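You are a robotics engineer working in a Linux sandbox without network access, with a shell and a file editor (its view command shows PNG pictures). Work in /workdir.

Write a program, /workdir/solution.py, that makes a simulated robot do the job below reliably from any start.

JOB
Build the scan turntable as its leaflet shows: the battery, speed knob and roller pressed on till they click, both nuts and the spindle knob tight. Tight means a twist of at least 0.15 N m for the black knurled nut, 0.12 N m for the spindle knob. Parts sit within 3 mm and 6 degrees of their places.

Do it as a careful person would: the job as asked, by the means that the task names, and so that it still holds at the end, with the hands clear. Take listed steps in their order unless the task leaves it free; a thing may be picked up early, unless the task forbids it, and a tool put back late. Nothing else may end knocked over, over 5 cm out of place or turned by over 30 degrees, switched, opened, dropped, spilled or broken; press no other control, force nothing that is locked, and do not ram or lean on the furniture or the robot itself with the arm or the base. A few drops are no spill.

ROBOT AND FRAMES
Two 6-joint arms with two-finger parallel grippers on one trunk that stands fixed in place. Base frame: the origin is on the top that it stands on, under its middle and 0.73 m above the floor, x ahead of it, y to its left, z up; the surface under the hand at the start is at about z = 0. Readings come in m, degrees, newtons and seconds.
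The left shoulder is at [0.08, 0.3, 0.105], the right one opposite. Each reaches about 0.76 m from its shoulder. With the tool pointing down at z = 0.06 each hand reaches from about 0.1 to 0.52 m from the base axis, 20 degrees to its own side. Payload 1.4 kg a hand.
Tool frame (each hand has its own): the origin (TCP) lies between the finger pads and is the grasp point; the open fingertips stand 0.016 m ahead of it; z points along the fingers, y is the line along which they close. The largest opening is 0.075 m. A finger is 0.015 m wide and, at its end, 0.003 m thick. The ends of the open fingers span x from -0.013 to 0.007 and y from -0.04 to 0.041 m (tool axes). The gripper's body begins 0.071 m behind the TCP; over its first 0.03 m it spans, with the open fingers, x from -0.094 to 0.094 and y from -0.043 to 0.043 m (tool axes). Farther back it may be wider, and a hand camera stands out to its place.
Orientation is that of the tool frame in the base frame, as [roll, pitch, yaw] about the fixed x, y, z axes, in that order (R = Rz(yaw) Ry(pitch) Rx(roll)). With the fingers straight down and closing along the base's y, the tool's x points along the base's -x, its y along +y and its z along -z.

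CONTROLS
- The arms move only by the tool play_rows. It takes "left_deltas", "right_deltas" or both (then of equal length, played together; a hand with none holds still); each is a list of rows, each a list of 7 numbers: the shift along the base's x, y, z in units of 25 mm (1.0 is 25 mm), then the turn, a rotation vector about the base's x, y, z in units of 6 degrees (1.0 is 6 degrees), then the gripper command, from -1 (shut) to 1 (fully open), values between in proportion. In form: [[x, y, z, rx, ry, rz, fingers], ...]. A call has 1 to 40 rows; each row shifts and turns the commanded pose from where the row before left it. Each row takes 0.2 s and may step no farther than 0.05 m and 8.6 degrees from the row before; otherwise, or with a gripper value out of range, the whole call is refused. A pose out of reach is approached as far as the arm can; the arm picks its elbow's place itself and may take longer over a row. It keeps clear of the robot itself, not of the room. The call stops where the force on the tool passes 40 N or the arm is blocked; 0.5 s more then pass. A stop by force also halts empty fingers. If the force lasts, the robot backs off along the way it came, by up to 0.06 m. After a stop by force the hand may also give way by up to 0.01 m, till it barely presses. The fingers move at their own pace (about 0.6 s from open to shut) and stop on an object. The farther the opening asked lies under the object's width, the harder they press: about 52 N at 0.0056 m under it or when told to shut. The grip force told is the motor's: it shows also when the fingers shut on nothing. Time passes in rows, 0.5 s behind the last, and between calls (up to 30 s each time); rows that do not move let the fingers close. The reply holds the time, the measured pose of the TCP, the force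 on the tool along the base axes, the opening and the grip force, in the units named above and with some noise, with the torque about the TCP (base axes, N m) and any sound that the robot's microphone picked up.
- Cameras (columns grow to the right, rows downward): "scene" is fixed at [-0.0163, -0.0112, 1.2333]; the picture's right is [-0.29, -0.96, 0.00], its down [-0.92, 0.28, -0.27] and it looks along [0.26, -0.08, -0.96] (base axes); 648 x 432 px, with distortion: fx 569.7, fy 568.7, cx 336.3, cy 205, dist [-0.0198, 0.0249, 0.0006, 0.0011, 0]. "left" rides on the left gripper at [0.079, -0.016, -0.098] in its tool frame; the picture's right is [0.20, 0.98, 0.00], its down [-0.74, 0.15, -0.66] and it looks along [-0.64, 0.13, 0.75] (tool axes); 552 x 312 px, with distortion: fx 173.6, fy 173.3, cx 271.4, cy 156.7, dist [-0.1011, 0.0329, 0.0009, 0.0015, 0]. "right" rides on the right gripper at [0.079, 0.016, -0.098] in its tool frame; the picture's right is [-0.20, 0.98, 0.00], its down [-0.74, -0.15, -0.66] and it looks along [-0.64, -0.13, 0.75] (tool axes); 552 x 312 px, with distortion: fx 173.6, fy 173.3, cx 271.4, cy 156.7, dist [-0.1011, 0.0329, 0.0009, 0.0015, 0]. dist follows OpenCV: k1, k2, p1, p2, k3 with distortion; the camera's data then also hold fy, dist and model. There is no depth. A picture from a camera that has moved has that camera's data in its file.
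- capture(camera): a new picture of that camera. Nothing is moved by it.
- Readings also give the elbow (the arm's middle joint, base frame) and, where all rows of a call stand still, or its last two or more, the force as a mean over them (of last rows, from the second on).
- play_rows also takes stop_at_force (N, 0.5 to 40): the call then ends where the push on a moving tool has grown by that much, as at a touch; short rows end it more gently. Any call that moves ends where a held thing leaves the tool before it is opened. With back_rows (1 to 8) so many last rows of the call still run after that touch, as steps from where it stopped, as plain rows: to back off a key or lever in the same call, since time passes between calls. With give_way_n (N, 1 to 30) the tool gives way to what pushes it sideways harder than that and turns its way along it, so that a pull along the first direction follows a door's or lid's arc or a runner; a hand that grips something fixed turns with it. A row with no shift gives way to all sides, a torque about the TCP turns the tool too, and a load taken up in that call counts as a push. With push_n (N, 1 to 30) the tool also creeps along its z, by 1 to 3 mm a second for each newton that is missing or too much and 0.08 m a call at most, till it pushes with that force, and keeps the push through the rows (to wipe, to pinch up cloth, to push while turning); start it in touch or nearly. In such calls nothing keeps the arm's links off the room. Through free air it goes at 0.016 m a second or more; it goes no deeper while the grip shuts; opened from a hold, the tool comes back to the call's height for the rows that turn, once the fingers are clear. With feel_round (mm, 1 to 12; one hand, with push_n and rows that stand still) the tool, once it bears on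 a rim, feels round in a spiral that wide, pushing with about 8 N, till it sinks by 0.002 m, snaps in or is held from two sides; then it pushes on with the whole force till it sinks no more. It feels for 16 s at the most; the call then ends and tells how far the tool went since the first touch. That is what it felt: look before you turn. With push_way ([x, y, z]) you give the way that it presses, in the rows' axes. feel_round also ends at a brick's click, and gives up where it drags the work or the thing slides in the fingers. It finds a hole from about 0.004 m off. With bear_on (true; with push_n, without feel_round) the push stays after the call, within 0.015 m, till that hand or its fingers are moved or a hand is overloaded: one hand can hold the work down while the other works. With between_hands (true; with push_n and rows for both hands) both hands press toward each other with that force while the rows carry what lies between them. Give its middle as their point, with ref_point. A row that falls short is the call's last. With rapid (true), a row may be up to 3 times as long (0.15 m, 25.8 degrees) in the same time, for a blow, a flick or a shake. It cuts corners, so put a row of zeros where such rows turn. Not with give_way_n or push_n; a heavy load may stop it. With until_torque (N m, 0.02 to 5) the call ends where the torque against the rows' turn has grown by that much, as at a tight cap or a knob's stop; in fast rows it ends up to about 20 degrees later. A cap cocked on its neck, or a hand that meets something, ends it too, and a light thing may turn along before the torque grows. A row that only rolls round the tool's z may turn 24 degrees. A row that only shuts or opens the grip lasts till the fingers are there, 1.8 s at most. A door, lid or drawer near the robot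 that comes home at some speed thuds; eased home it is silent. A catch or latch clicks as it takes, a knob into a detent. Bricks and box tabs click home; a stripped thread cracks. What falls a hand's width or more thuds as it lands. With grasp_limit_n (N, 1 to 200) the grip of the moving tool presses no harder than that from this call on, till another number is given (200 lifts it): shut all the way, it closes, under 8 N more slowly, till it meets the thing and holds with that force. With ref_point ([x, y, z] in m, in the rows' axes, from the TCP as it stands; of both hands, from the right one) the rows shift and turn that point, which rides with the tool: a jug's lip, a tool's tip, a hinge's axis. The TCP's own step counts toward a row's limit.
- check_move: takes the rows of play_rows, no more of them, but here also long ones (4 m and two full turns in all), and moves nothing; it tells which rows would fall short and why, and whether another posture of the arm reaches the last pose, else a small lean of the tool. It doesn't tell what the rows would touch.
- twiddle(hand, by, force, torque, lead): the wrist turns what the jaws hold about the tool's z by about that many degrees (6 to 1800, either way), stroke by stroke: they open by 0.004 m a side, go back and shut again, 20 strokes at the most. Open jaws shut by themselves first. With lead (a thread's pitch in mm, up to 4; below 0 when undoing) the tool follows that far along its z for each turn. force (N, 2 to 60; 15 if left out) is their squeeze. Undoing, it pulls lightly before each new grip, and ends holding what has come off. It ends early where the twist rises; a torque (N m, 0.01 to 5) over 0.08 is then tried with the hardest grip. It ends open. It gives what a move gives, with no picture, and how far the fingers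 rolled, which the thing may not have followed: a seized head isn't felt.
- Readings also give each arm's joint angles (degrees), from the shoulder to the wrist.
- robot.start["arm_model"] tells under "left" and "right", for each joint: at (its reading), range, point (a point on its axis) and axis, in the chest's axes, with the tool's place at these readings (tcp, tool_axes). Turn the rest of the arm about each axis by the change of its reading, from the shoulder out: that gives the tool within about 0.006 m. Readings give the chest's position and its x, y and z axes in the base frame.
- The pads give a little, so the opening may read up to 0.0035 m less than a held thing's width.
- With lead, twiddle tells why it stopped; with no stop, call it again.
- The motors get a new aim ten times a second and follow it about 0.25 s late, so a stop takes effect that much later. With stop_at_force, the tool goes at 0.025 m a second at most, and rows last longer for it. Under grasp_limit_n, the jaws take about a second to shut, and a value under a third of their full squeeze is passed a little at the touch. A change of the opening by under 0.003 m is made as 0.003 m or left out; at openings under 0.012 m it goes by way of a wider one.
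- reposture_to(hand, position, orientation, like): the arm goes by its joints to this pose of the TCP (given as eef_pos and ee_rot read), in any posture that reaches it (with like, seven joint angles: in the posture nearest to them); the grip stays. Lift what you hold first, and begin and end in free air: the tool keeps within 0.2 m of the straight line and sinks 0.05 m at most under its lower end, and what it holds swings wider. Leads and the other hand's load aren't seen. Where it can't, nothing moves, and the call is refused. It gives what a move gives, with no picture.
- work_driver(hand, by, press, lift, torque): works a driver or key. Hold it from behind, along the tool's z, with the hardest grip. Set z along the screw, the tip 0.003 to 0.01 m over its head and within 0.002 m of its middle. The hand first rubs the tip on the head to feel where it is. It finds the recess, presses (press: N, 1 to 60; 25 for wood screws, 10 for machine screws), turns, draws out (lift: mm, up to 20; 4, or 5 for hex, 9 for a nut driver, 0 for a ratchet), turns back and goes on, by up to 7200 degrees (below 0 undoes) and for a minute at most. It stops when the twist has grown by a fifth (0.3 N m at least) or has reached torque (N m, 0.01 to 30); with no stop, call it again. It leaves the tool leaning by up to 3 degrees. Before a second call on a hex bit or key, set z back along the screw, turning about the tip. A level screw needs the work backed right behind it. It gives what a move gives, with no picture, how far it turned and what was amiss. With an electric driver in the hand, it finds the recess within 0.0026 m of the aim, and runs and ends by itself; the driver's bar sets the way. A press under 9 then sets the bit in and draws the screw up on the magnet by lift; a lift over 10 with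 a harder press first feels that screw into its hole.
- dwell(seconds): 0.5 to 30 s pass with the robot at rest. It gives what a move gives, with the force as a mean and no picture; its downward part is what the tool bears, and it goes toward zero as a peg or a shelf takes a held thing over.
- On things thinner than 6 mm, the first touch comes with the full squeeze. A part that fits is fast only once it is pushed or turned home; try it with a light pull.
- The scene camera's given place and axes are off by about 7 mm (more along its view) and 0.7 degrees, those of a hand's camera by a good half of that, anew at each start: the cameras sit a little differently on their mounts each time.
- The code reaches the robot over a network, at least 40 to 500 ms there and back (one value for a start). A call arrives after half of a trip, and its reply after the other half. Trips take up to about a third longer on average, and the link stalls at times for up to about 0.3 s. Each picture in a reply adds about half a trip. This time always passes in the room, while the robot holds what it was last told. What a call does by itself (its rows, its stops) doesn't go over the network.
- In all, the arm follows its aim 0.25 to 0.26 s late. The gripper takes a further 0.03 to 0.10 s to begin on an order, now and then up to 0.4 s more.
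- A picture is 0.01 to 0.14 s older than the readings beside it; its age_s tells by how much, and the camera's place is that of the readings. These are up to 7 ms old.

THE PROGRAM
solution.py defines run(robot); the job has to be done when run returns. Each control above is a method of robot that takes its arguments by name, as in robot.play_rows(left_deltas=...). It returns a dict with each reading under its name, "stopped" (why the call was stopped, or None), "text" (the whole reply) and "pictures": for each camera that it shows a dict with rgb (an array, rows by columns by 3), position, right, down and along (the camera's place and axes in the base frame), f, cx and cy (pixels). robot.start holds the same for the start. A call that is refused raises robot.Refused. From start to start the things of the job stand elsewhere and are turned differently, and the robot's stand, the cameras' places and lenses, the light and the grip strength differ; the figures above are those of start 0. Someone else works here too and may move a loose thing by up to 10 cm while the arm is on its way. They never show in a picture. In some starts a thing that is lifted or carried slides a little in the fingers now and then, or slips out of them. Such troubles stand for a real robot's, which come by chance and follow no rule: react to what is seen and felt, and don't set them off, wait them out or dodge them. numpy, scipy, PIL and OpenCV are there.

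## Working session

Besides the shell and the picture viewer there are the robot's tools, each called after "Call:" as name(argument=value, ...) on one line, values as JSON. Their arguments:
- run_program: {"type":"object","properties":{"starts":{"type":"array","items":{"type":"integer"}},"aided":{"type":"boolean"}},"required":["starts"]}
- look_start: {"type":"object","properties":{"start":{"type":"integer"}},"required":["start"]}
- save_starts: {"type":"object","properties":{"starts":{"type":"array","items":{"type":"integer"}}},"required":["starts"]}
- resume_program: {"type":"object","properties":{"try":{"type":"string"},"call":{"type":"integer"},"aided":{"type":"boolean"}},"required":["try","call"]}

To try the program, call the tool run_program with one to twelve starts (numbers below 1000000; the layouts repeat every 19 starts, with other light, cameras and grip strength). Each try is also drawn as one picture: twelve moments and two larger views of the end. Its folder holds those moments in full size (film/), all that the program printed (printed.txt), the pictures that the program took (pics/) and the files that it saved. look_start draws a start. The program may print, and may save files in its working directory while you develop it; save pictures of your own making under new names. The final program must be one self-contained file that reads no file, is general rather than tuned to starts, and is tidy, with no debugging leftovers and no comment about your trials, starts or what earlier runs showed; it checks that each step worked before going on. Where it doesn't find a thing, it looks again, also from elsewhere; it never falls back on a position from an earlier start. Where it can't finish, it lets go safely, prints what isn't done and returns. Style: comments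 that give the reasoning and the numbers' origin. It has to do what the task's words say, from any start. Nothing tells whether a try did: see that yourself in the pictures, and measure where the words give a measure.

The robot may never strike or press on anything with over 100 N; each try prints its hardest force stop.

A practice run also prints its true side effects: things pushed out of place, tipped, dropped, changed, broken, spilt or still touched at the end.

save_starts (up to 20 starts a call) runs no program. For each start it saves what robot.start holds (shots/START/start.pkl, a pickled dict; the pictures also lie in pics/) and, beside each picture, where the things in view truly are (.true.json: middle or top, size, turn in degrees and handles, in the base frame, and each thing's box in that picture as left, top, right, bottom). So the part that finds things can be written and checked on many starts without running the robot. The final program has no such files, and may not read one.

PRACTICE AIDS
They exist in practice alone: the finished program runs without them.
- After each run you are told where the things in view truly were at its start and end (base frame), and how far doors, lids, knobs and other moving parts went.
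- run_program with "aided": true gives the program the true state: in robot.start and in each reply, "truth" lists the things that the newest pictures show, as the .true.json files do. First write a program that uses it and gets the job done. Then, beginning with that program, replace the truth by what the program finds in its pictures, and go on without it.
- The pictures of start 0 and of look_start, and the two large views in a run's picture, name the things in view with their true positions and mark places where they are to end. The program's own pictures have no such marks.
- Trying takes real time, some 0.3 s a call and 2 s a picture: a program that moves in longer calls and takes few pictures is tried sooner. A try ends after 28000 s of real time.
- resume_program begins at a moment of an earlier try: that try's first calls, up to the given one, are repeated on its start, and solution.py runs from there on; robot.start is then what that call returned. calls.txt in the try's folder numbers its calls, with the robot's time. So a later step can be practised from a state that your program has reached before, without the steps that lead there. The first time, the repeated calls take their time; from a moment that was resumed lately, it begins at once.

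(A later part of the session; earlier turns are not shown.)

Call:
run_program(starts=[0,1,4,5,6,8,9,12,13,15], aided=true)

```text
start 0: the program ran to its end; ended at 1198 s after 578 calls; force stops 0; side effects: none; picture: runs/035_start0/film.png
truly, at the start (base frame, m): turntable base middle [0.411, -0.223, 0.048], turned -89.0 degrees; speed controller middle [0.357, 0.08, 0.016], turned 65.0 degrees; can motor middle [0.303, -0.127, 0.02], turned 64.0 degrees; idler wheel middle [0.458, -0.037, 0.006], turned 33.0 degrees; drum wheel middle [0.156, -0.215, 0.011], turned -170.0 degrees; ball post middle [0.256, -0.313, 0.026], turned -135.0 degrees; ball post middle [0.371, -0.6, 0.026], turned -52.0 degrees; ball post middle [0.095, -0.484, 0.026], turned -30.0 degrees; motor bridge middle [0.099, -0.07, 0.005], turned 170.0 degrees; scan platter middle [0.51, -0.577, 0.011], turned 52.0 degrees; marker peg middle [0.174, -0.319, 0.022], turned -54.0 degrees; marker peg middle [0.411, -0.417, 0.022], turned 166.0 degrees; marker peg middle [0.295, -0.345, 0.022], turned -113.0 degrees; battery pack middle [0.482, 0.1, 0.01], turned 107.0 degrees; speed knob middle [0.286, -0.05, 0.008], turned 57.0 degrees; drive roller middle [0.326, -0.021, 0.007], turned -130.0 degrees
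truly, at the end (base frame, m): turntable base middle [0.413, -0.22, 0.048], turned -91.0 degrees; speed controller middle [0.353, 0.08, 0.016], turned 65.0 degrees; can motor middle [0.303, -0.127, 0.02], turned 64.0 degrees; idler wheel middle [0.173, -0.003, 0.006], turned 158.0 degrees; drum wheel middle [0.158, -0.216, 0.011], turned -172.0 degrees; ball post middle [0.256, -0.313, 0.026], turned -135.0 degrees; ball post middle [0.371, -0.6, 0.026], turned -52.0 degrees; ball post middle [0.095, -0.484, 0.026], turned -30.0 degrees; motor bridge middle [0.298, -0.088, 0.005], turned 119.0 degrees; scan platter middle [0.51, -0.545, 0.011], turned 63.0 degrees; marker peg middle [0.174, -0.319, 0.022], turned -54.0 degrees; marker peg middle [0.411, -0.417, 0.022], turned 166.0 degrees; marker peg middle [0.295, -0.345, 0.022], turned -113.0 degrees; battery pack middle [0.425, -0.056, 0.01], turned -170.0 degrees; speed knob middle [0.286, -0.05, 0.008], turned 57.0 degrees; drive roller middle [0.412, -0.189, 0.022], turned 179.0 degrees
67 idge ok; 93 dler 0/26 mok; 151 knob mok; 207 tter ok; 233 ller 90/13 m[out of reach]m[close on roller]m[close on roller][nnot be gripped][nnot be gripped]BAD; 462 drum ok; 507 nut ok; 536 ller ok; 566 tery ok; wall 1596 calls 578 sim 1198

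start 1: the program ran to its end; ended at 846 s after 380 calls; force stops 0; side effects: none; picture: runs/035_start1/film.png
truly, at the start (base frame, m): turntable base middle [0.4, -0.063, 0.048], turned -93.0 degrees; speed controller middle [0.37, 0.174, 0.016], turned -123.0 degrees; can motor middle [0.271, 0.282, 0.02], turned -177.0 degrees; idler wheel middle [0.495, 0.321, 0.006], turned -9.0 degrees; drum wheel middle [0.152, -0.034, 0.011], turned 179.0 degrees; ball post middle [0.262, -0.161, 0.026], turned 161.0 degrees; ball post middle [0.17, -0.173, 0.026], turned 39.0 degrees; ball post middle [0.259, -0.406, 0.026], turned -108.0 degrees; motor bridge middle [0.25, 0.059, 0.005], turned -99.0 degrees; scan platter middle [0.447, -0.305, 0.011], turned -89.0 degrees; marker peg middle [0.19, -0.113, 0.022], turned -154.0 degrees; marker peg middle [0.521, -0.105, 0.022], turned -133.0 degrees; marker peg middle [0.207, -0.217, 0.022], turned -118.0 degrees; battery pack middle [0.488, 0.148, 0.01], turned -135.0 degrees; speed knob middle [0.266, 0.172, 0.008], turned -125.0 degrees; drive roller middle [0.284, 0.123, 0.007], turned -73.0 degrees
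truly, at the end (base frame, m): turntable base middle [0.4, -0.063, 0.048], turned -93.0 degrees; speed controller middle [0.355, 0.095, 0.016], turned 148.0 degrees; can motor middle [0.362, 0.22, 0.013], turned 111.0 degrees; idler wheel middle [0.46, 0.204, 0.006], turned -55.0 degrees; drum wheel middle [0.152, -0.034, 0.011], turned 179.0 degrees; ball post middle [0.308, -0.158, 0.026], turned -158.0 degrees; ball post middle [0.17, -0.173, 0.026], turned 39.0 degrees; ball post middle [0.259, -0.406, 0.026], turned -108.0 degrees; motor bridge middle [0.252, 0.059, 0.005], turned -99.0 degrees; scan platter middle [0.447, -0.305, 0.011], turned -89.0 degrees; marker peg middle [0.19, -0.113, 0.022], turned -154.0 degrees; marker peg middle [0.521, -0.105, 0.022], turned -133.0 degrees; marker peg middle [0.207, -0.217, 0.022], turned -118.0 degrees; battery pack middle [0.485, 0.137, 0.01], turned -128.0 degrees; speed knob middle [0.407, 0.113, 0.008], turned -163.0 degrees; drive roller middle [0.4, -0.031, 0.022], turned 29.0 degrees
80 knob ok; 108 ller 90/11 [nnot be gripped][nnot be gripped][nnot be gripped][nnot be gripped][nnot be gripped]BAD; 142 idge 14/0 [ge to its place]mheld 2 [ 2. -0.  6.]ok; 192 tery ok; 217 knob ok; 257 dler 156/-2 mBAD; 314 ller ok; 339 post ok; 368 nut ok; wall 1443 calls 380 sim 846

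start 4: the program ran to its end; ended at 1105 s after 572 calls; force stops 0; side effects: none; picture: runs/035_start4/film.png
truly, at the start (base frame, m): turntable base middle [0.407, -0.045, 0.048], turned -90.0 degrees; speed controller middle [0.297, 0.291, 0.016], turned 103.0 degrees; can motor middle [0.305, -0.152, 0.02], turned -147.0 degrees; idler wheel middle [0.535, 0.243, 0.006], turned -38.0 degrees; drum wheel middle [0.377, 0.129, 0.011], turned 12.0 degrees; ball post middle [0.472, -0.354, 0.026], turned 89.0 degrees; ball post middle [0.139, -0.302, 0.026], turned 163.0 degrees; motor bridge middle [0.15, 0.05, 0.005], turned -70.0 degrees; scan platter middle [0.586, -0.337, 0.011], turned 91.0 degrees; marker peg middle [0.265, -0.075, 0.022], turned -26.0 degrees; marker peg middle [0.466, -0.394, 0.022], turned 132.0 degrees; marker peg middle [0.252, 0.057, 0.022], turned 55.0 degrees; battery pack middle [0.438, 0.292, 0.01], turned -19.0 degrees; speed knob middle [0.463, 0.136, 0.008], turned 121.0 degrees; drive roller middle [0.227, 0.197, 0.007], turned 142.0 degrees; black knurled nut middle [0.504, -0.118, 0.008], turned -15.0 degrees
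truly, at the end (base frame, m): turntable base middle [0.407, -0.045, 0.048], turned -90.0 degrees; speed controller middle [0.297, 0.291, 0.016], turned 103.0 degrees; can motor middle [0.387, -0.384, 0.02], turned -170.0 degrees; idler wheel middle [0.536, 0.242, 0.006], turned -37.0 degrees; drum wheel middle [0.166, 0.062, 0.028], turned -51.0 degrees; ball post middle [0.538, -0.177, 0.009], turned 176.0 degrees; ball post middle [0.13, -0.345, 0.026], turned 121.0 degrees; ball post middle [0.139, -0.302, 0.026], turned 163.0 degrees; motor bridge middle [0.274, -0.07, 0.005], turned -150.0 degrees; scan platter middle [0.581, -0.336, 0.011], turned 91.0 degrees; marker peg middle [0.162, -0.189, 0.007], turned 78.0 degrees; marker peg middle [0.466, -0.394, 0.022], turned 132.0 degrees; marker peg middle [0.252, 0.057, 0.022], turned 55.0 degrees; battery pack middle [0.177, -0.033, 0.01], turned -76.0 degrees; speed knob middle [0.463, 0.136, 0.008], turned 121.0 degrees; drive roller middle [0.409, -0.017, 0.021], turned -63.0 degrees
70 ller 0/14 [nnot be gripped][nnot be gripped][nnot be gripped][nnot be gripped][nnot be gripped]BAD; 104 post 90/-4 [nnot be gripped][nnot be gripped][nnot be gripped][nnot be gripped][nnot be gripped]BAD; 139 tter ok; 174 tery 0/20 mok; 234 idge 180/0 BAD; 260 dler ok; 289 nut ok; 318 otor 0/14 mok; 377 drum 106/7 m[t close on drum]mm[t close on drum]m[t close on drum]m[t close on drum]BAD; wall 1660 calls 572 sim 1104

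start 5: the program ran to its end; ended at 1351 s after 686 calls; force stops 0; side effects: none; picture: runs/035_start5/film.png
truly, at the start (base frame, m): turntable base middle [0.407, -0.045, 0.048], turned -90.0 degrees; speed controller middle [0.135, 0.088, 0.016], turned -122.0 degrees; can motor middle [0.562, 0.263, 0.02], turned 62.0 degrees; idler wheel middle [0.111, 0.176, 0.006], turned 120.0 degrees; drum wheel middle [0.47, 0.299, 0.011], turned 84.0 degrees; ball post middle [0.503, -0.354, 0.026], turned 107.0 degrees; ball post middle [0.131, -0.163, 0.026], turned 23.0 degrees; ball post middle [0.287, -0.409, 0.026], turned -159.0 degrees; motor bridge middle [0.426, 0.144, 0.005], turned 104.0 degrees; scan platter middle [0.453, -0.258, 0.011], turned 0.0 degrees; marker peg middle [0.192, -0.109, 0.022], turned 37.0 degrees; marker peg middle [0.381, -0.414, 0.022], turned -42.0 degrees; battery pack middle [0.324, 0.326, 0.01], turned 18.0 degrees; speed knob middle [0.134, -0.014, 0.008], turned 86.0 degrees; drive roller middle [0.24, -0.113, 0.007], turned 139.0 degrees; black knurled nut middle [0.289, -0.117, 0.008], turned -160.0 degrees
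truly, at the end (base frame, m): turntable base middle [0.407, -0.045, 0.048], turned -90.0 degrees; speed controller middle [0.135, 0.088, 0.016], turned -122.0 degrees; can motor middle [0.213, -0.037, 0.02], turned -107.0 degrees; idler wheel middle [0.111, 0.176, 0.006], turned 120.0 degrees; drum wheel middle [0.47, 0.265, 0.011], turned 84.0 degrees; ball post middle [0.25, -0.001, 0.026], turned -166.0 degrees; ball post middle [0.131, -0.163, 0.026], turned 23.0 degrees; ball post middle [0.287, -0.409, 0.026], turned -159.0 degrees; motor bridge middle [0.251, 0.172, 0.005], turned -28.0 degrees; scan platter middle [0.461, -0.279, 0.011], turned 86.0 degrees; marker peg middle [0.192, -0.109, 0.022], turned 37.0 degrees; marker peg middle [0.221, -0.361, 0.022], turned 28.0 degrees; marker peg middle [0.459, -0.382, 0.022], turned -179.0 degrees; battery pack middle [0.391, 0.208, 0.01], turned -117.0 degrees; speed knob middle [0.283, -0.005, 0.008], turned 86.0 degrees; drive roller middle [0.355, 0.241, 0.007], turned 60.0 degrees
82 post 0/6 mok; 138 tter 17/0 mheld 1 [-2.  1.  2.][not reach there]ok; 189 tery 12/0 mok; 243 drum ok; 268 knob ok; 293 idge 5/14 mheld 5 [ 0.  0. -0.][not reach there]ok; 345 otor 90/0 mmmok; 480 ller 90/11 m[as it should be][nnot be gripped]mok; 614  peg 87/-3 mmok; wall 1856 calls 686 sim 1350

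start 6: the program ran to its end; ended at 1462 s after 1031 calls; force stops 0; side effects: none; picture: runs/035_start6/film.png
truly, at the start (base frame, m): turntable base middle [0.403, 0.0, 0.048], turned 88.0 degrees; speed controller middle [0.441, 0.404, 0.016], turned 6.0 degrees; can motor middle [0.154, 0.257, 0.02], turned 60.0 degrees; idler wheel middle [0.554, 0.297, 0.006], turned 159.0 degrees; drum wheel middle [0.286, 0.197, 0.011], turned 113.0 degrees; ball post middle [0.24, -0.298, 0.026], turned -13.0 degrees; ball post middle [0.097, -0.099, 0.026], turned -116.0 degrees; ball post middle [0.441, -0.324, 0.026], turned -159.0 degrees; motor bridge middle [0.434, 0.257, 0.005], turned 109.0 degrees; scan platter middle [0.453, -0.21, 0.011], turned -89.0 degrees; marker peg middle [0.512, -0.093, 0.022], turned 46.0 degrees; marker peg middle [0.315, -0.338, 0.022], turned 68.0 degrees; marker peg middle [0.281, -0.1, 0.022], turned -125.0 degrees; battery pack middle [0.243, 0.069, 0.01], turned -23.0 degrees; speed knob middle [0.333, 0.339, 0.008], turned 68.0 degrees; drive roller middle [0.196, -0.053, 0.007], turned -143.0 degrees
truly, at the end (base frame, m): turntable base middle [0.403, 0.0, 0.048], turned 88.0 degrees; speed controller middle [0.441, 0.404, 0.016], turned 6.0 degrees; can motor middle [0.134, 0.307, 0.013], turned 146.0 degrees; idler wheel middle [0.554, 0.297, 0.006], turned 159.0 degrees; drum wheel middle [0.39, 0.28, 0.011], turned 106.0 degrees; ball post middle [0.24, -0.298, 0.026], turned -13.0 degrees; ball post middle [0.186, -0.101, 0.026], turned -11.0 degrees; ball post middle [0.441, -0.324, 0.026], turned -159.0 degrees; motor bridge middle [0.452, 0.202, 0.005], turned 110.0 degrees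; scan platter middle [0.452, -0.211, 0.011], turned 30.0 degrees; marker peg middle [0.529, -0.041, 0.007], turned 117.0 degrees; marker peg middle [0.315, -0.338, 0.022], turned 68.0 degrees; marker peg middle [0.252, 0.002, 0.022], turned -29.0 degrees; battery pack middle [0.18, -0.18, 0.01], turned 104.0 degrees; speed knob middle [0.333, 0.339, 0.008], turned 68.0 degrees; drive roller middle [0.316, -0.018, 0.007], turned -152.0 degrees
100  peg 87/-3 mmok; 184 idge ok; 210 tter 13/-2 mheld 2 [-2. -0.  2.]ok; 255 nut ok; 281 post 90/-2 mmmok; 399 tery mmmmok; 561 otor 90/-4 [nnot be gripped][nnot be gripped][nnot be gripped][nnot be gripped][nnot be gripped]BAD; 962 drum 0/14 mok; 1018 ller ok; wall 1994 calls 1031 sim 1462

start 8: the program ran to its end; ended at 836 s after 387 calls; force stops 0; side effects: none; picture: runs/035_start8/film.png
truly, at the start (base frame, m): turntable base middle [0.44, -0.065, 0.048], turned -90.0 degrees; speed controller middle [0.329, 0.174, 0.016], turned 8.0 degrees; can motor middle [0.303, 0.304, 0.02], turned 13.0 degrees; idler wheel middle [0.481, 0.264, 0.006], turned -87.0 degrees; drum wheel middle [0.415, 0.116, 0.011], turned 40.0 degrees; ball post middle [0.269, -0.454, 0.026], turned -42.0 degrees; ball post middle [0.147, -0.25, 0.026], turned -76.0 degrees; ball post middle [0.308, -0.042, 0.026], turned -175.0 degrees; motor bridge middle [0.128, -0.11, 0.005], turned -177.0 degrees; scan platter middle [0.443, -0.274, 0.011], turned -88.0 degrees; marker peg middle [0.256, -0.056, 0.022], turned -170.0 degrees; marker peg middle [0.231, -0.206, 0.022], turned -110.0 degrees; marker peg middle [0.308, -0.191, 0.022], turned 95.0 degrees; battery pack middle [0.296, 0.238, 0.01], turned 3.0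 degrees; speed knob middle [0.251, 0.117, 0.008], turned 179.0 degrees; drive roller middle [0.245, -0.016, 0.007], turned -75.0 degrees
truly, at the end (base frame, m): turntable base middle [0.44, -0.065, 0.048], turned -90.0 degrees; speed controller middle [0.386, 0.097, 0.016], turned 58.0 degrees; can motor middle [0.344, 0.143, 0.013], turned -61.0 degrees; idler wheel middle [0.461, 0.135, 0.006], turned -118.0 degrees; drum wheel middle [0.483, -0.071, 0.032], turned 107.0 degrees; ball post middle [0.269, -0.454, 0.026], turned -42.0 degrees; ball post middle [0.147, -0.25, 0.026], turned -76.0 degrees; ball post middle [0.357, -0.103, 0.009], turned 173.0 degrees; motor bridge middle [0.128, -0.11, 0.005], turned -177.0 degrees; scan platter middle [0.443, -0.274, 0.011], turned -87.0 degrees; marker peg middle [0.458, -0.382, 0.022], turned 117.0 degrees; marker peg middle [0.231, -0.206, 0.022], turned -110.0 degrees; marker peg middle [0.308, -0.191, 0.022], turned 95.0 degrees; battery pack middle [0.296, 0.238, 0.01], turned 3.0 degrees; speed knob middle [0.251, 0.119, 0.008], turned 180.0 degrees; drive roller middle [0.437, -0.032, 0.021], turned -105.0 degrees
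70 otor 90/-1 m[s grip on motor][nnot be gripped][nnot be gripped][nnot be gripped][nnot be gripped]BAD; 121 knob ok; 150 drum 142/2 [nnot be gripped][nnot be gripped][nnot be gripped][nnot be gripped][nnot be gripped]BAD; 182 ller ok; 208 post 90/-3 [nnot be gripped][nnot be gripped][nnot be gripped][nnot be gripped][nnot be gripped]BAD; 248 nut [nnot be gripped][nnot be gripped][nnot be gripped][nnot be gripped][nnot be gripped]ok; 280 dler ok; 308  peg 86/-5 mok; 368 ller 0/14 [nnot be gripped][nnot be gripped][nnot be gripped][nnot be gripped][nnot be gripped]BAD; wall 1419 calls 387 sim 828

start 9: the program ran to its end; ended at 799 s after 388 calls; force stops 0; side effects: none; picture: runs/035_start9/film.png
truly, at the start (base frame, m): turntable base middle [0.403, 0.002, 0.048], turned -85.0 degrees; speed controller middle [0.208, -0.048, 0.016], turned 179.0 degrees; can motor middle [0.499, -0.216, 0.02], turned 121.0 degrees; idler wheel middle [0.554, 0.24, 0.006], turned -143.0 degrees; drum wheel middle [0.386, 0.26, 0.011], turned -90.0 degrees; ball post middle [0.407, -0.392, 0.026], turned 79.0 degrees; ball post middle [0.434, -0.263, 0.026], turned 2.0 degrees; ball post middle [0.211, -0.304, 0.026], turned 22.0 degrees; motor bridge middle [0.243, 0.261, 0.005], turned 72.0 degrees; scan platter middle [0.548, -0.351, 0.011], turned 158.0 degrees; marker peg middle [0.389, -0.174, 0.022], turned 114.0 degrees; marker peg middle [0.219, -0.233, 0.022], turned 169.0 degrees; marker peg middle [0.262, -0.374, 0.022], turned -64.0 degrees; battery pack middle [0.178, 0.045, 0.01], turned 94.0 degrees; speed knob middle [0.488, 0.252, 0.008], turned 72.0 degrees; drive roller middle [0.139, 0.124, 0.007], turned 48.0 degrees
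truly, at the end (base frame, m): turntable base middle [0.403, 0.002, 0.048], turned -85.0 degrees; speed controller middle [0.236, -0.014, 0.016], turned 154.0 degrees; can motor middle [0.499, -0.216, 0.02], turned 121.0 degrees; idler wheel middle [0.535, 0.165, 0.006], turned -150.0 degrees; drum wheel middle [0.516, -0.018, 0.011], turned -81.0 degrees; ball post middle [0.413, -0.377, 0.026], turned 84.0 degrees; ball post middle [0.434, -0.263, 0.026], turned 2.0 degrees; ball post middle [0.211, -0.304, 0.026], turned 22.0 degrees; motor bridge middle [0.243, 0.261, 0.005], turned 72.0 degrees; scan platter middle [0.548, -0.351, 0.011], turned 158.0 degrees; marker peg middle [0.389, -0.174, 0.022], turned 114.0 degrees; marker peg middle [0.219, -0.233, 0.022], turned 169.0 degrees; marker peg middle [0.262, -0.374, 0.022], turned -64.0 degrees; battery pack middle [0.177, 0.046, 0.01], turned 94.0 degrees; speed knob middle [0.448, 0.179, 0.008], turned 40.0 degrees; drive roller middle [0.354, 0.174, 0.007], turned 21.0 degrees
110 ller 0/14 mok; 166 knob ok; 191 nut ok; 216 knob mok; 270 drum ok; 297 post ok; 323 dler ok; 350 ller ok; 375 tery ok; wall 1283 calls 388 sim 798

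start 12: the program ran to its end; ended at 1514 s after 826 calls; force stops 0; side effects: none; picture: runs/035_start12/film.png
truly, at the start (base frame, m): turntable base middle [0.396, -0.008, 0.048], turned -88.0 degrees; speed controller middle [0.488, 0.322, 0.016], turned 72.0 degrees; can motor middle [0.274, -0.019, 0.02], turned 1.0 degrees; idler wheel middle [0.398, 0.408, 0.006], turned 79.0 degrees; drum wheel middle [0.17, 0.075, 0.011], turned -25.0 degrees; ball post middle [0.199, -0.256, 0.026], turned 163.0 degrees; ball post middle [0.22, -0.088, 0.026], turned -120.0 degrees; ball post middle [0.157, -0.205, 0.026], turned -11.0 degrees; motor bridge middle [0.271, 0.342, 0.005], turned 155.0 degrees; scan platter middle [0.467, -0.225, 0.011], turned -90.0 degrees; marker peg middle [0.18, -0.164, 0.022], turned 115.0 degrees; marker peg middle [0.226, -0.011, 0.022], turned -87.0 degrees; marker peg middle [0.331, -0.355, 0.022], turned 169.0 degrees; battery pack middle [0.409, 0.274, 0.01], turned 82.0 degrees; speed knob middle [0.26, 0.219, 0.008], turned -170.0 degrees; drive roller middle [0.295, -0.09, 0.007], turned 44.0 degrees
truly, at the end (base frame, m): turntable base middle [0.396, -0.008, 0.048], turned -88.0 degrees; speed controller middle [0.488, 0.322, 0.016], turned 72.0 degrees; can motor middle [0.24, -0.036, 0.02], turned -85.0 degrees; idler wheel middle [0.398, 0.408, 0.006], turned 79.0 degrees; drum wheel middle [0.179, 0.033, 0.011], turned -167.0 degrees; ball post middle [0.199, -0.256, 0.026], turned 163.0 degrees; ball post middle [0.426, -0.347, 0.026], turned -21.0 degrees; ball post middle [0.157, -0.205, 0.026], turned -11.0 degrees; motor bridge middle [0.271, 0.342, 0.005], turned 155.0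 degrees; scan platter middle [0.467, -0.225, 0.011], turned -91.0 degrees; marker peg middle [0.18, -0.164, 0.022], turned 115.0 degrees; marker peg middle [0.215, 0.037, 0.007], turned -168.0 degrees; marker peg middle [0.331, -0.355, 0.022], turned 169.0 degrees; battery pack middle [0.334, 0.169, 0.01], turned -87.0 degrees; speed knob middle [0.423, 0.278, 0.008], turned -118.0 degrees; drive roller middle [0.295, -0.089, 0.007], turned 44.0 degrees
68 ller ok; 102 post 90/-3 mmmok; 251 drum 30/-6 mok; 305 nut ok; 330 knob mm[ere it was seen]mok; 443 tery ok; 468 knob 90/-4 m[p on speed knob]mmok; 598 tter 18/-7 mheld 1 [-0. -0.  1.]ok; 646 otor 90/-5 m[s grip on motor]mmok; wall 1974 calls 826 sim 1514

start 13: the program ran to its end; ended at 1318 s after 721 calls; force stops 0; side effects: none; picture: runs/035_start13/film.png
truly, at the start (base frame, m): turntable base middle [0.375, -0.063, 0.048], turned -98.0 degrees; speed controller middle [0.159, 0.001, 0.016], turned -24.0 degrees; can motor middle [0.443, 0.144, 0.02], turned 108.0 degrees; idler wheel middle [0.347, 0.21, 0.006], turned -22.0 degrees; drum wheel middle [0.2, 0.234, 0.011], turned 107.0 degrees; ball post middle [0.141, -0.37, 0.026], turned 157.0 degrees; ball post middle [0.262, -0.451, 0.026], turned 153.0 degrees; ball post middle [0.204, -0.091, 0.026], turned -101.0 degrees; motor bridge middle [0.511, 0.222, 0.005], turned -94.0 degrees; scan platter middle [0.4, -0.336, 0.011], turned -5.0 degrees; marker peg middle [0.478, -0.452, 0.022], turned -2.0 degrees; marker peg middle [0.089, -0.033, 0.022], turned -102.0 degrees; marker peg middle [0.256, -0.077, 0.022], turned -63.0 degrees; battery pack middle [0.201, 0.105, 0.01], turned 81.0 degrees; speed knob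 middle [0.238, 0.04, 0.008], turned 139.0 degrees; drive roller middle [0.23, -0.215, 0.007], turned -8.0 degrees
truly, at the end (base frame, m): 
71 nut ok; 96 ller ok; 121 post 0/14 mok; 175 knob mm[ere it was seen]m[ere it was seen]mok; 472 drum 65/10 mok; 566 knob ok; 592 otor 32/13 mok; 650 dler 169/12 mBAD; 709 idge ok; wall 1636 calls 721 sim 1318

start 15: the program ran to its end; ended at 1014 s after 593 calls; force stops 0; side effects: none; picture: runs/035_start15/film.png
truly, at the start (base frame, m): turntable base middle [0.407, -0.245, 0.048], turned -90.0 degrees; speed controller middle [0.155, -0.086, 0.016], turned -20.0 degrees; can motor middle [0.253, -0.077, 0.02], turned 64.0 degrees; idler wheel middle [0.605, 0.041, 0.006], turned 176.0 degrees; drum wheel middle [0.271, 0.1, 0.011], turned -154.0 degrees; ball post middle [0.282, -0.164, 0.026], turned 64.0 degrees; ball post middle [0.547, -0.525, 0.026], turned 80.0 degrees; ball post middle [0.511, -0.344, 0.026], turned 100.0 degrees; motor bridge middle [0.44, -0.008, 0.005], turned -148.0 degrees; scan platter middle [0.447, -0.516, 0.011], turned -95.0 degrees; marker peg middle [0.167, -0.486, 0.022], turned -35.0 degrees; battery pack middle [0.23, -0.238, 0.01], turned 106.0 degrees; speed knob middle [0.281, -0.266, 0.008], turned 110.0 degrees; drive roller middle [0.141, -0.276, 0.007], turned 166.0 degrees; black knurled nut middle [0.513, -0.263, 0.008], turned 73.0 degrees; black knurled nut middle [0.252, -0.313, 0.008], turned -106.0 degrees
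truly, at the end (base frame, m): turntable base middle [0.407, -0.245, 0.048], turned -90.0 degrees; speed controller middle [0.294, -0.111, 0.016], turned 132.0 degrees; can motor middle [0.247, -0.004, 0.02], turned 29.0 degrees; idler wheel middle [0.608, 0.041, 0.006], turned 161.0 degrees; drum wheel middle [0.271, 0.1, 0.011], turned -154.0 degrees; ball post middle [0.318, 0.035, 0.026], turned 10.0 degrees; ball post middle [0.547, -0.525, 0.026], turned 80.0 degrees; ball post middle [0.511, -0.344, 0.026], turned 100.0 degrees; motor bridge middle [0.44, -0.007, 0.005], turned 30.0 degrees; scan platter middle [0.447, -0.516, 0.011], turned -95.0 degrees; marker peg middle [0.286, -0.349, 0.022], turned 113.0 degrees; marker peg middle [0.211, -0.419, 0.022], turned -62.0 degrees; marker peg middle [0.167, -0.486, 0.022], turned -35.0 degrees; battery pack middle [0.23, -0.238, 0.01], turned 106.0 degrees; speed knob middle [0.321, -0.135, 0.008], turned 67.0 degrees; drive roller middle [0.141, -0.277, 0.007], turned 167.0 degrees
72 ller ok; 123 ller ok; 154 idge 6/14 mheld 1 [ 1. -2.  1.]ok; 203 knob ok; 229  peg 0/14 m[as it should be]ok; 290 otor 90/11 mmok; 382 nut ok; 407 post 90/-2 mmok; 550 knob mok; wall 1507 calls 593 sim 1014
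```

```bash
cd /workdir/dev && ls && wc -l src/* && cat build.py && cat y1.py && cat mock.py
```

```text
V.pkl
V2.pkl
V3.pkl
V4.pkl
aid.py
aim.py
bba.py
bfit.py
bt.py
build.py
cal17.pkl
col.py
dims.py
dims1.pkl
e1.py
e2.py
e3.py
e4.py
e5.py
ed.py
ffit.py
fke.py
fr.py
kin.py
lg.py
lib.py
mock.py
mot.py
old
p1.py
p2.py
rec.py
refit.py
sh.py
slack.pkl
src
src_bak11
src_bak12
src_ctx5
sv.py
t1.py
t10.py
t11.py
t12.py
t13.py
t14.py
t15.py
t16.py
t17.py
t18.py
t19.py
t2.py
t20.py
t21.py
t22.py
t23.py
t24.py
t25.py
t26.py
t27.py
t28.py
t29.py
t3.py
t30.py
t31.py
t32.py
t33.py
t34.py
t35.py
t36.py
t37.py
t38.py
t39.py
t4.py
t40.py
t41.py
t42.pkl
t42.py
t43.py
t44.py
t45.pkl
t45.py
t46.py
t47.py
t48.py
t49.py
t5.py
t50.py
t51.py
t52.py
t53.py
t54.py
t55.py
t56.py
t57.py
t58.py
t59.py
t6.py
t60.py
t61.py
t62.py
t63.py
t64.py
t65.py
t66.py
t67.py
t68.py
t69.py
t7.py
t70.py
t71.py
t72.py
t73.py
t74.py
t75.py
t76.py
t77.py
t78.py
t8.py
t80.py
t81.py
t82.py
t83.py
t84.py
t85.py
t86.py
t87.py
t88.py
t89.py
t9.py
t90.py
t91.py
t92.py
t93.py
t94.py
t95.py
t96.py
t97.py
t98.py
tl.py
vis.py
vw.py
x1.py
x2.py
x20.py
x3.py
x4.py
x5.py
x6.py
x7.py
xl.py
y1.py
y2.py
y3.py
   131 src/a_head.py
   174 src/b_shapes.py
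   113 src/c_kit.py
   169 src/d_view.py
   168 src/e_kin.py
   259 src/e_scan.py
   289 src/f_arm.py
    79 src/g_calib.py
   265 src/h_table.py
   180 src/i_plan.py
   332 src/j_hand.py
   380 src/k_job.py
  2539 total
"""build.py [extra files...] [ck file] [NAME=value] -> ../solution.py ; 'final' alone builds without the recorder and the DEV lines"""
import sys,glob,base64,zlib,re
src=''.join(open(f).read() for f in sorted(glob.glob('/workdir/dev/src/*.py')))
if sys.argv[1:]==['final']: src=''.join(l for l in src.splitlines(True) if not l.rstrip().endswith('# DEV'))
else:
    ck=[f for f in sys.argv[1:] if f.endswith('.pkl')]
    src+=''.join('\n\n'+open('/workdir/dev/'+f).read() for f in sys.argv[1:] if f.endswith('.py'))+open('/workdir/dev/rec.py').read()
    src+=''.join(a+'\n' for a in sys.argv[1:] if '=' in a)
    src+='STATE=%r\nBASECALL=%d\n'%((base64.b64encode(zlib.compress(open(ck[0],'rb').read())),int(re.findall(r'ck_(\d+)',ck[0])[0])) if ck else (None,0))
compile(src,'solution.py','exec'); open('/workdir/solution.py','w').write(src); print(len(src.splitlines()),'lines')
TNAME={'speed controller':CONTROLLER,'battery pack':BATTERY,'can motor':MOTOR,'speed knob':SPEED_KNOB,'drive roller':ROLLER,'idler wheel':IDLER,'drum wheel':DRUM,'ball post':POST,'motor bridge':BRIDGE,'black knurled nut':NUT,'scan platter':PLATTER,'spindle knob':SPINDLE_KNOB,'marker peg':PEG}
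class DevJob(Job):
    """checkpoints, and a line of print for each step"""
    def work(s,step):
        checkpoint(s); n=len(REC.notes); c=len(REC.log)
        try: s.persist(lambda setbacks: s.advance(step, setbacks), TRIES)
        finally: print(summary(step,REC.notes[n:],len(REC.log)-c,c+BASECALL),end='; ')
    def run(s):
        if not STATE: s.prepare()
        try:
            for step in STEPS[s.done:LAST]: s.work(step); s.done+=1
        except Setback: print('GAVE UP'); return
        checkpoint(s); s.overlook()
def summary(step,N,calls,c):
    g=lambda t:[n for n in N if n['tag']==t]; o='%d %s %s p%d'%(c,step.kind.name[-4:],''.join(n['arm'][0] for n in g('move')),sum(n['depth']<step.rim for n in g('peck')))
    if g('sink') and g('sink')[-1]['rocks']: o+=' r%d'%g('sink')[-1]['rocks']
    if g('stroke'): o+=' s%d T%.2f'%(len(g('stroke')),g('stroke')[-1]['T'])
    if g('inspect'): o+=' m'+','.join('%.0f'%(i['match']*100) for i in g('inspect'))
    return o
LAST=99; TRIES=4
def run(robot):
    s=restore() if STATE else DevJob(robot); s.robot=robot
    for a in s.arms: a.robot=robot
    if not hasattr(s,'thread'):  # old checkpoint
        s.thread=None
        for a in s.arms:
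            a.command=a.motors.forward(a.aim); a.follow(a.lifted(a.joints,0.17)); P=a.motors.forward(a.joints)
            a.read(robot.reposture_to(hand=a.side,position=P[:3,3].tolist(),orientation=Rotation.from_matrix(P[:3,:3]).as_euler('xyz',degrees=True).tolist(),like=np.insert(np.degrees(a.joints),2,0).tolist())); a.take_stand(); a.command=P
    s.run()
"""kinematic stand-in with perfect sight, to catch crashes and planning gaps before a real run"""
import os; os.environ['OMP_NUM_THREADS']='1'; os.environ['OPENBLAS_NUM_THREADS']='1'
import sys,pickle,json,glob,numpy as np
sys.path.insert(0,'/workdir'); import importlib; S=importlib.import_module('solution')
class F:
    def __init__(s,view,shape,guess,doubt,*a,**k): s.pose,s.doubt,s.match,s.count=guess,doubt,.9,100
S.Fit=S.search_fit=F; S.Calibration.learn=lambda s,v:True; S.checkpoint=lambda o:0
def _stock(s,view):
    s.overview=type('O',(),dict(is_bare=lambda *a:True))()
    if not hasattr(s,'once'): s.once=1; s.loose=[S.Sighting(S.TNAME[t['name']],S.standing(*t['centre'][:2],np.radians(t['yaw']))) for t in M.truth if t['name'] in S.TNAME]
def _exam(s,view,c):
    for t in s.loose: t.worth,t.doubt=1.5,np.eye(6)
S.Table.blind_spots=lambda s:[]; S.Table.take_stock=_stock; S.Table.examine=_exam; S.find_base=lambda *a:[S.standing(*b['centre'][:2],np.radians(b['yaw'])) for b in M.truth if 'base' in b['name']][0]
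S.Table.chart=lambda s,v:setattr(s,'fixtures',S.MAST.pieces+S.find_leaflets(v,s.base))
G=dict(w=0,ins=None,turn=0)
def wrap(cls,name,before):
    f=getattr(cls,name)
    def g(s,*a,**k): before(s,*a); return f(s,*a,**k)
    setattr(cls,name,g)
def on_pick(s,move):
    G.update(w=move.width-.002,ins=None,turn=0); M.truth[:]=[t for t in M.truth if np.hypot(*(np.array(t['centre'][:2])-move.part.pose[:2,3]))>.01]
wrap(S.Job,'pick',on_pick); wrap(S.Insertion,'run',lambda s,*a:G.update(ins=s,n=0)); wrap(S.Insertion,'peck',lambda s,*a:G.update(n=G['n']+1)); wrap(S.Job,'let_go',lambda s:G.update(ins=None)); wrap(S.Job,'tighten',lambda s:G.update(ins=None))
class Mock:
    Refused=ValueError
    def __init__(s,st):
        s.start=pickle.load(open(f'/workdir/shots/{st}/start.pkl','rb')); s.truth=[]
        for f in sorted(glob.glob(f'/workdir/shots/{st}/pics/*.true.json'))[::-1]: s.truth+=[t for t in json.load(open(f))['things'] if not any(t['centre']==u['centre'] for u in s.truth)]
        b=[t for t in s.truth if 'base' in t['name']][0]; s.r=dict(s.start); s.start['truth']=[]
        for n,k in S.TNAME.items():   # the lists are cut at 16: put what is missing on free spots
            for _ in range(sum(st.kind is k for st in S.STEPS)-sum(t['name']==n for t in s.truth)):
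                p=max(([x,y] for x in np.arange(.15,.45,.03) for y in np.arange(-.5,.2,.03)),key=lambda p:min(np.hypot(p[0]-t['centre'][0],p[1]-t['centre'][1])-max(t['size'][:2])*.6 for t in s.truth))
                s.truth.append(dict(name=n,centre=p+[0],yaw=0,tilt=0,foot_top_z=[0,.02],size=[.02]*3))
        s.k={d:S.Arm(s,d) for d in('left','right')}; s.T={d:a.tool for d,a in s.k.items()}
    def play_rows(s,**kw):
        s.r['heard']=None; s.r['stopped']=None
        for d in s.T:
            if d+'_deltas' not in kw: continue
            for row in kw[d+'_deltas']:
                st=np.array(row[:6])*np.repeat([.025,6*S.DEG],3); assert S.length(st[:3])<=.05 and S.length(st[3:])<=8.6*S.DEG,row
                s.T[d]=S.nudged(s.T[d],st); s.r[d+'_opening']=max(G['w'],(row[6]+1)/2*.075)
                if row[6]==-1 and 'until_torque' in kw:
                    G['turn']-=st[5]
                    if G['turn']>38: s.r['stopped']='torque grew'; break
            T=s.T[d]; I=G['ins']; f=0
            if I:
                floor=I.step.rim if G['n']<3 else I.step.rim-.003 if I.step.finish=='screw' and not G['turn'] else I.step.seat
                pen=max(0,floor-(T@I.hold.grip)[2,3]); T=S.raised(T,pen); f=pen*600
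                if f>16: s.r['heard']='snap'
            s.r[d+'_wrist_force']=[0,0,f]; s.r[d+'_ft_torque']=[0,0,.05+.5*(G['turn']>38 and 'until_torque' not in kw)]
            if s.r['stopped']: s.T[d]=T
            s.r[d+'_eef_pos']=T[:3,3]; s.r[d+'_ee_rot']=S.Rotation.from_matrix(T[:3,:3]).as_euler('xyz',degrees=True); s.r[d+'_joint angles']=np.insert(np.degrees(s.k[d].motors.inverse(T)),2,0); s.__dict__.setdefault('M',{})[d]=T
        return dict(s.r,pictures={})
    def check_move(s,**k): return dict(text='')
    def capture(s,camera):
        p=dict(s.start['pictures'][camera])
        if camera!='scene':
            C=s.M[camera]@s.k[camera].told_mount; p.update(position=C[:3,3],right=C[:3,0],down=C[:3,1],along=C[:3,2])
        return dict(pictures={camera:p},truth=s.truth)
if __name__=='__main__':
    os.chdir('/tmp'); S.SLACK=S.SLACK*0
    for st in sys.argv[1:]: print('== start',st); M=Mock(int(st)); S.run(M)
```

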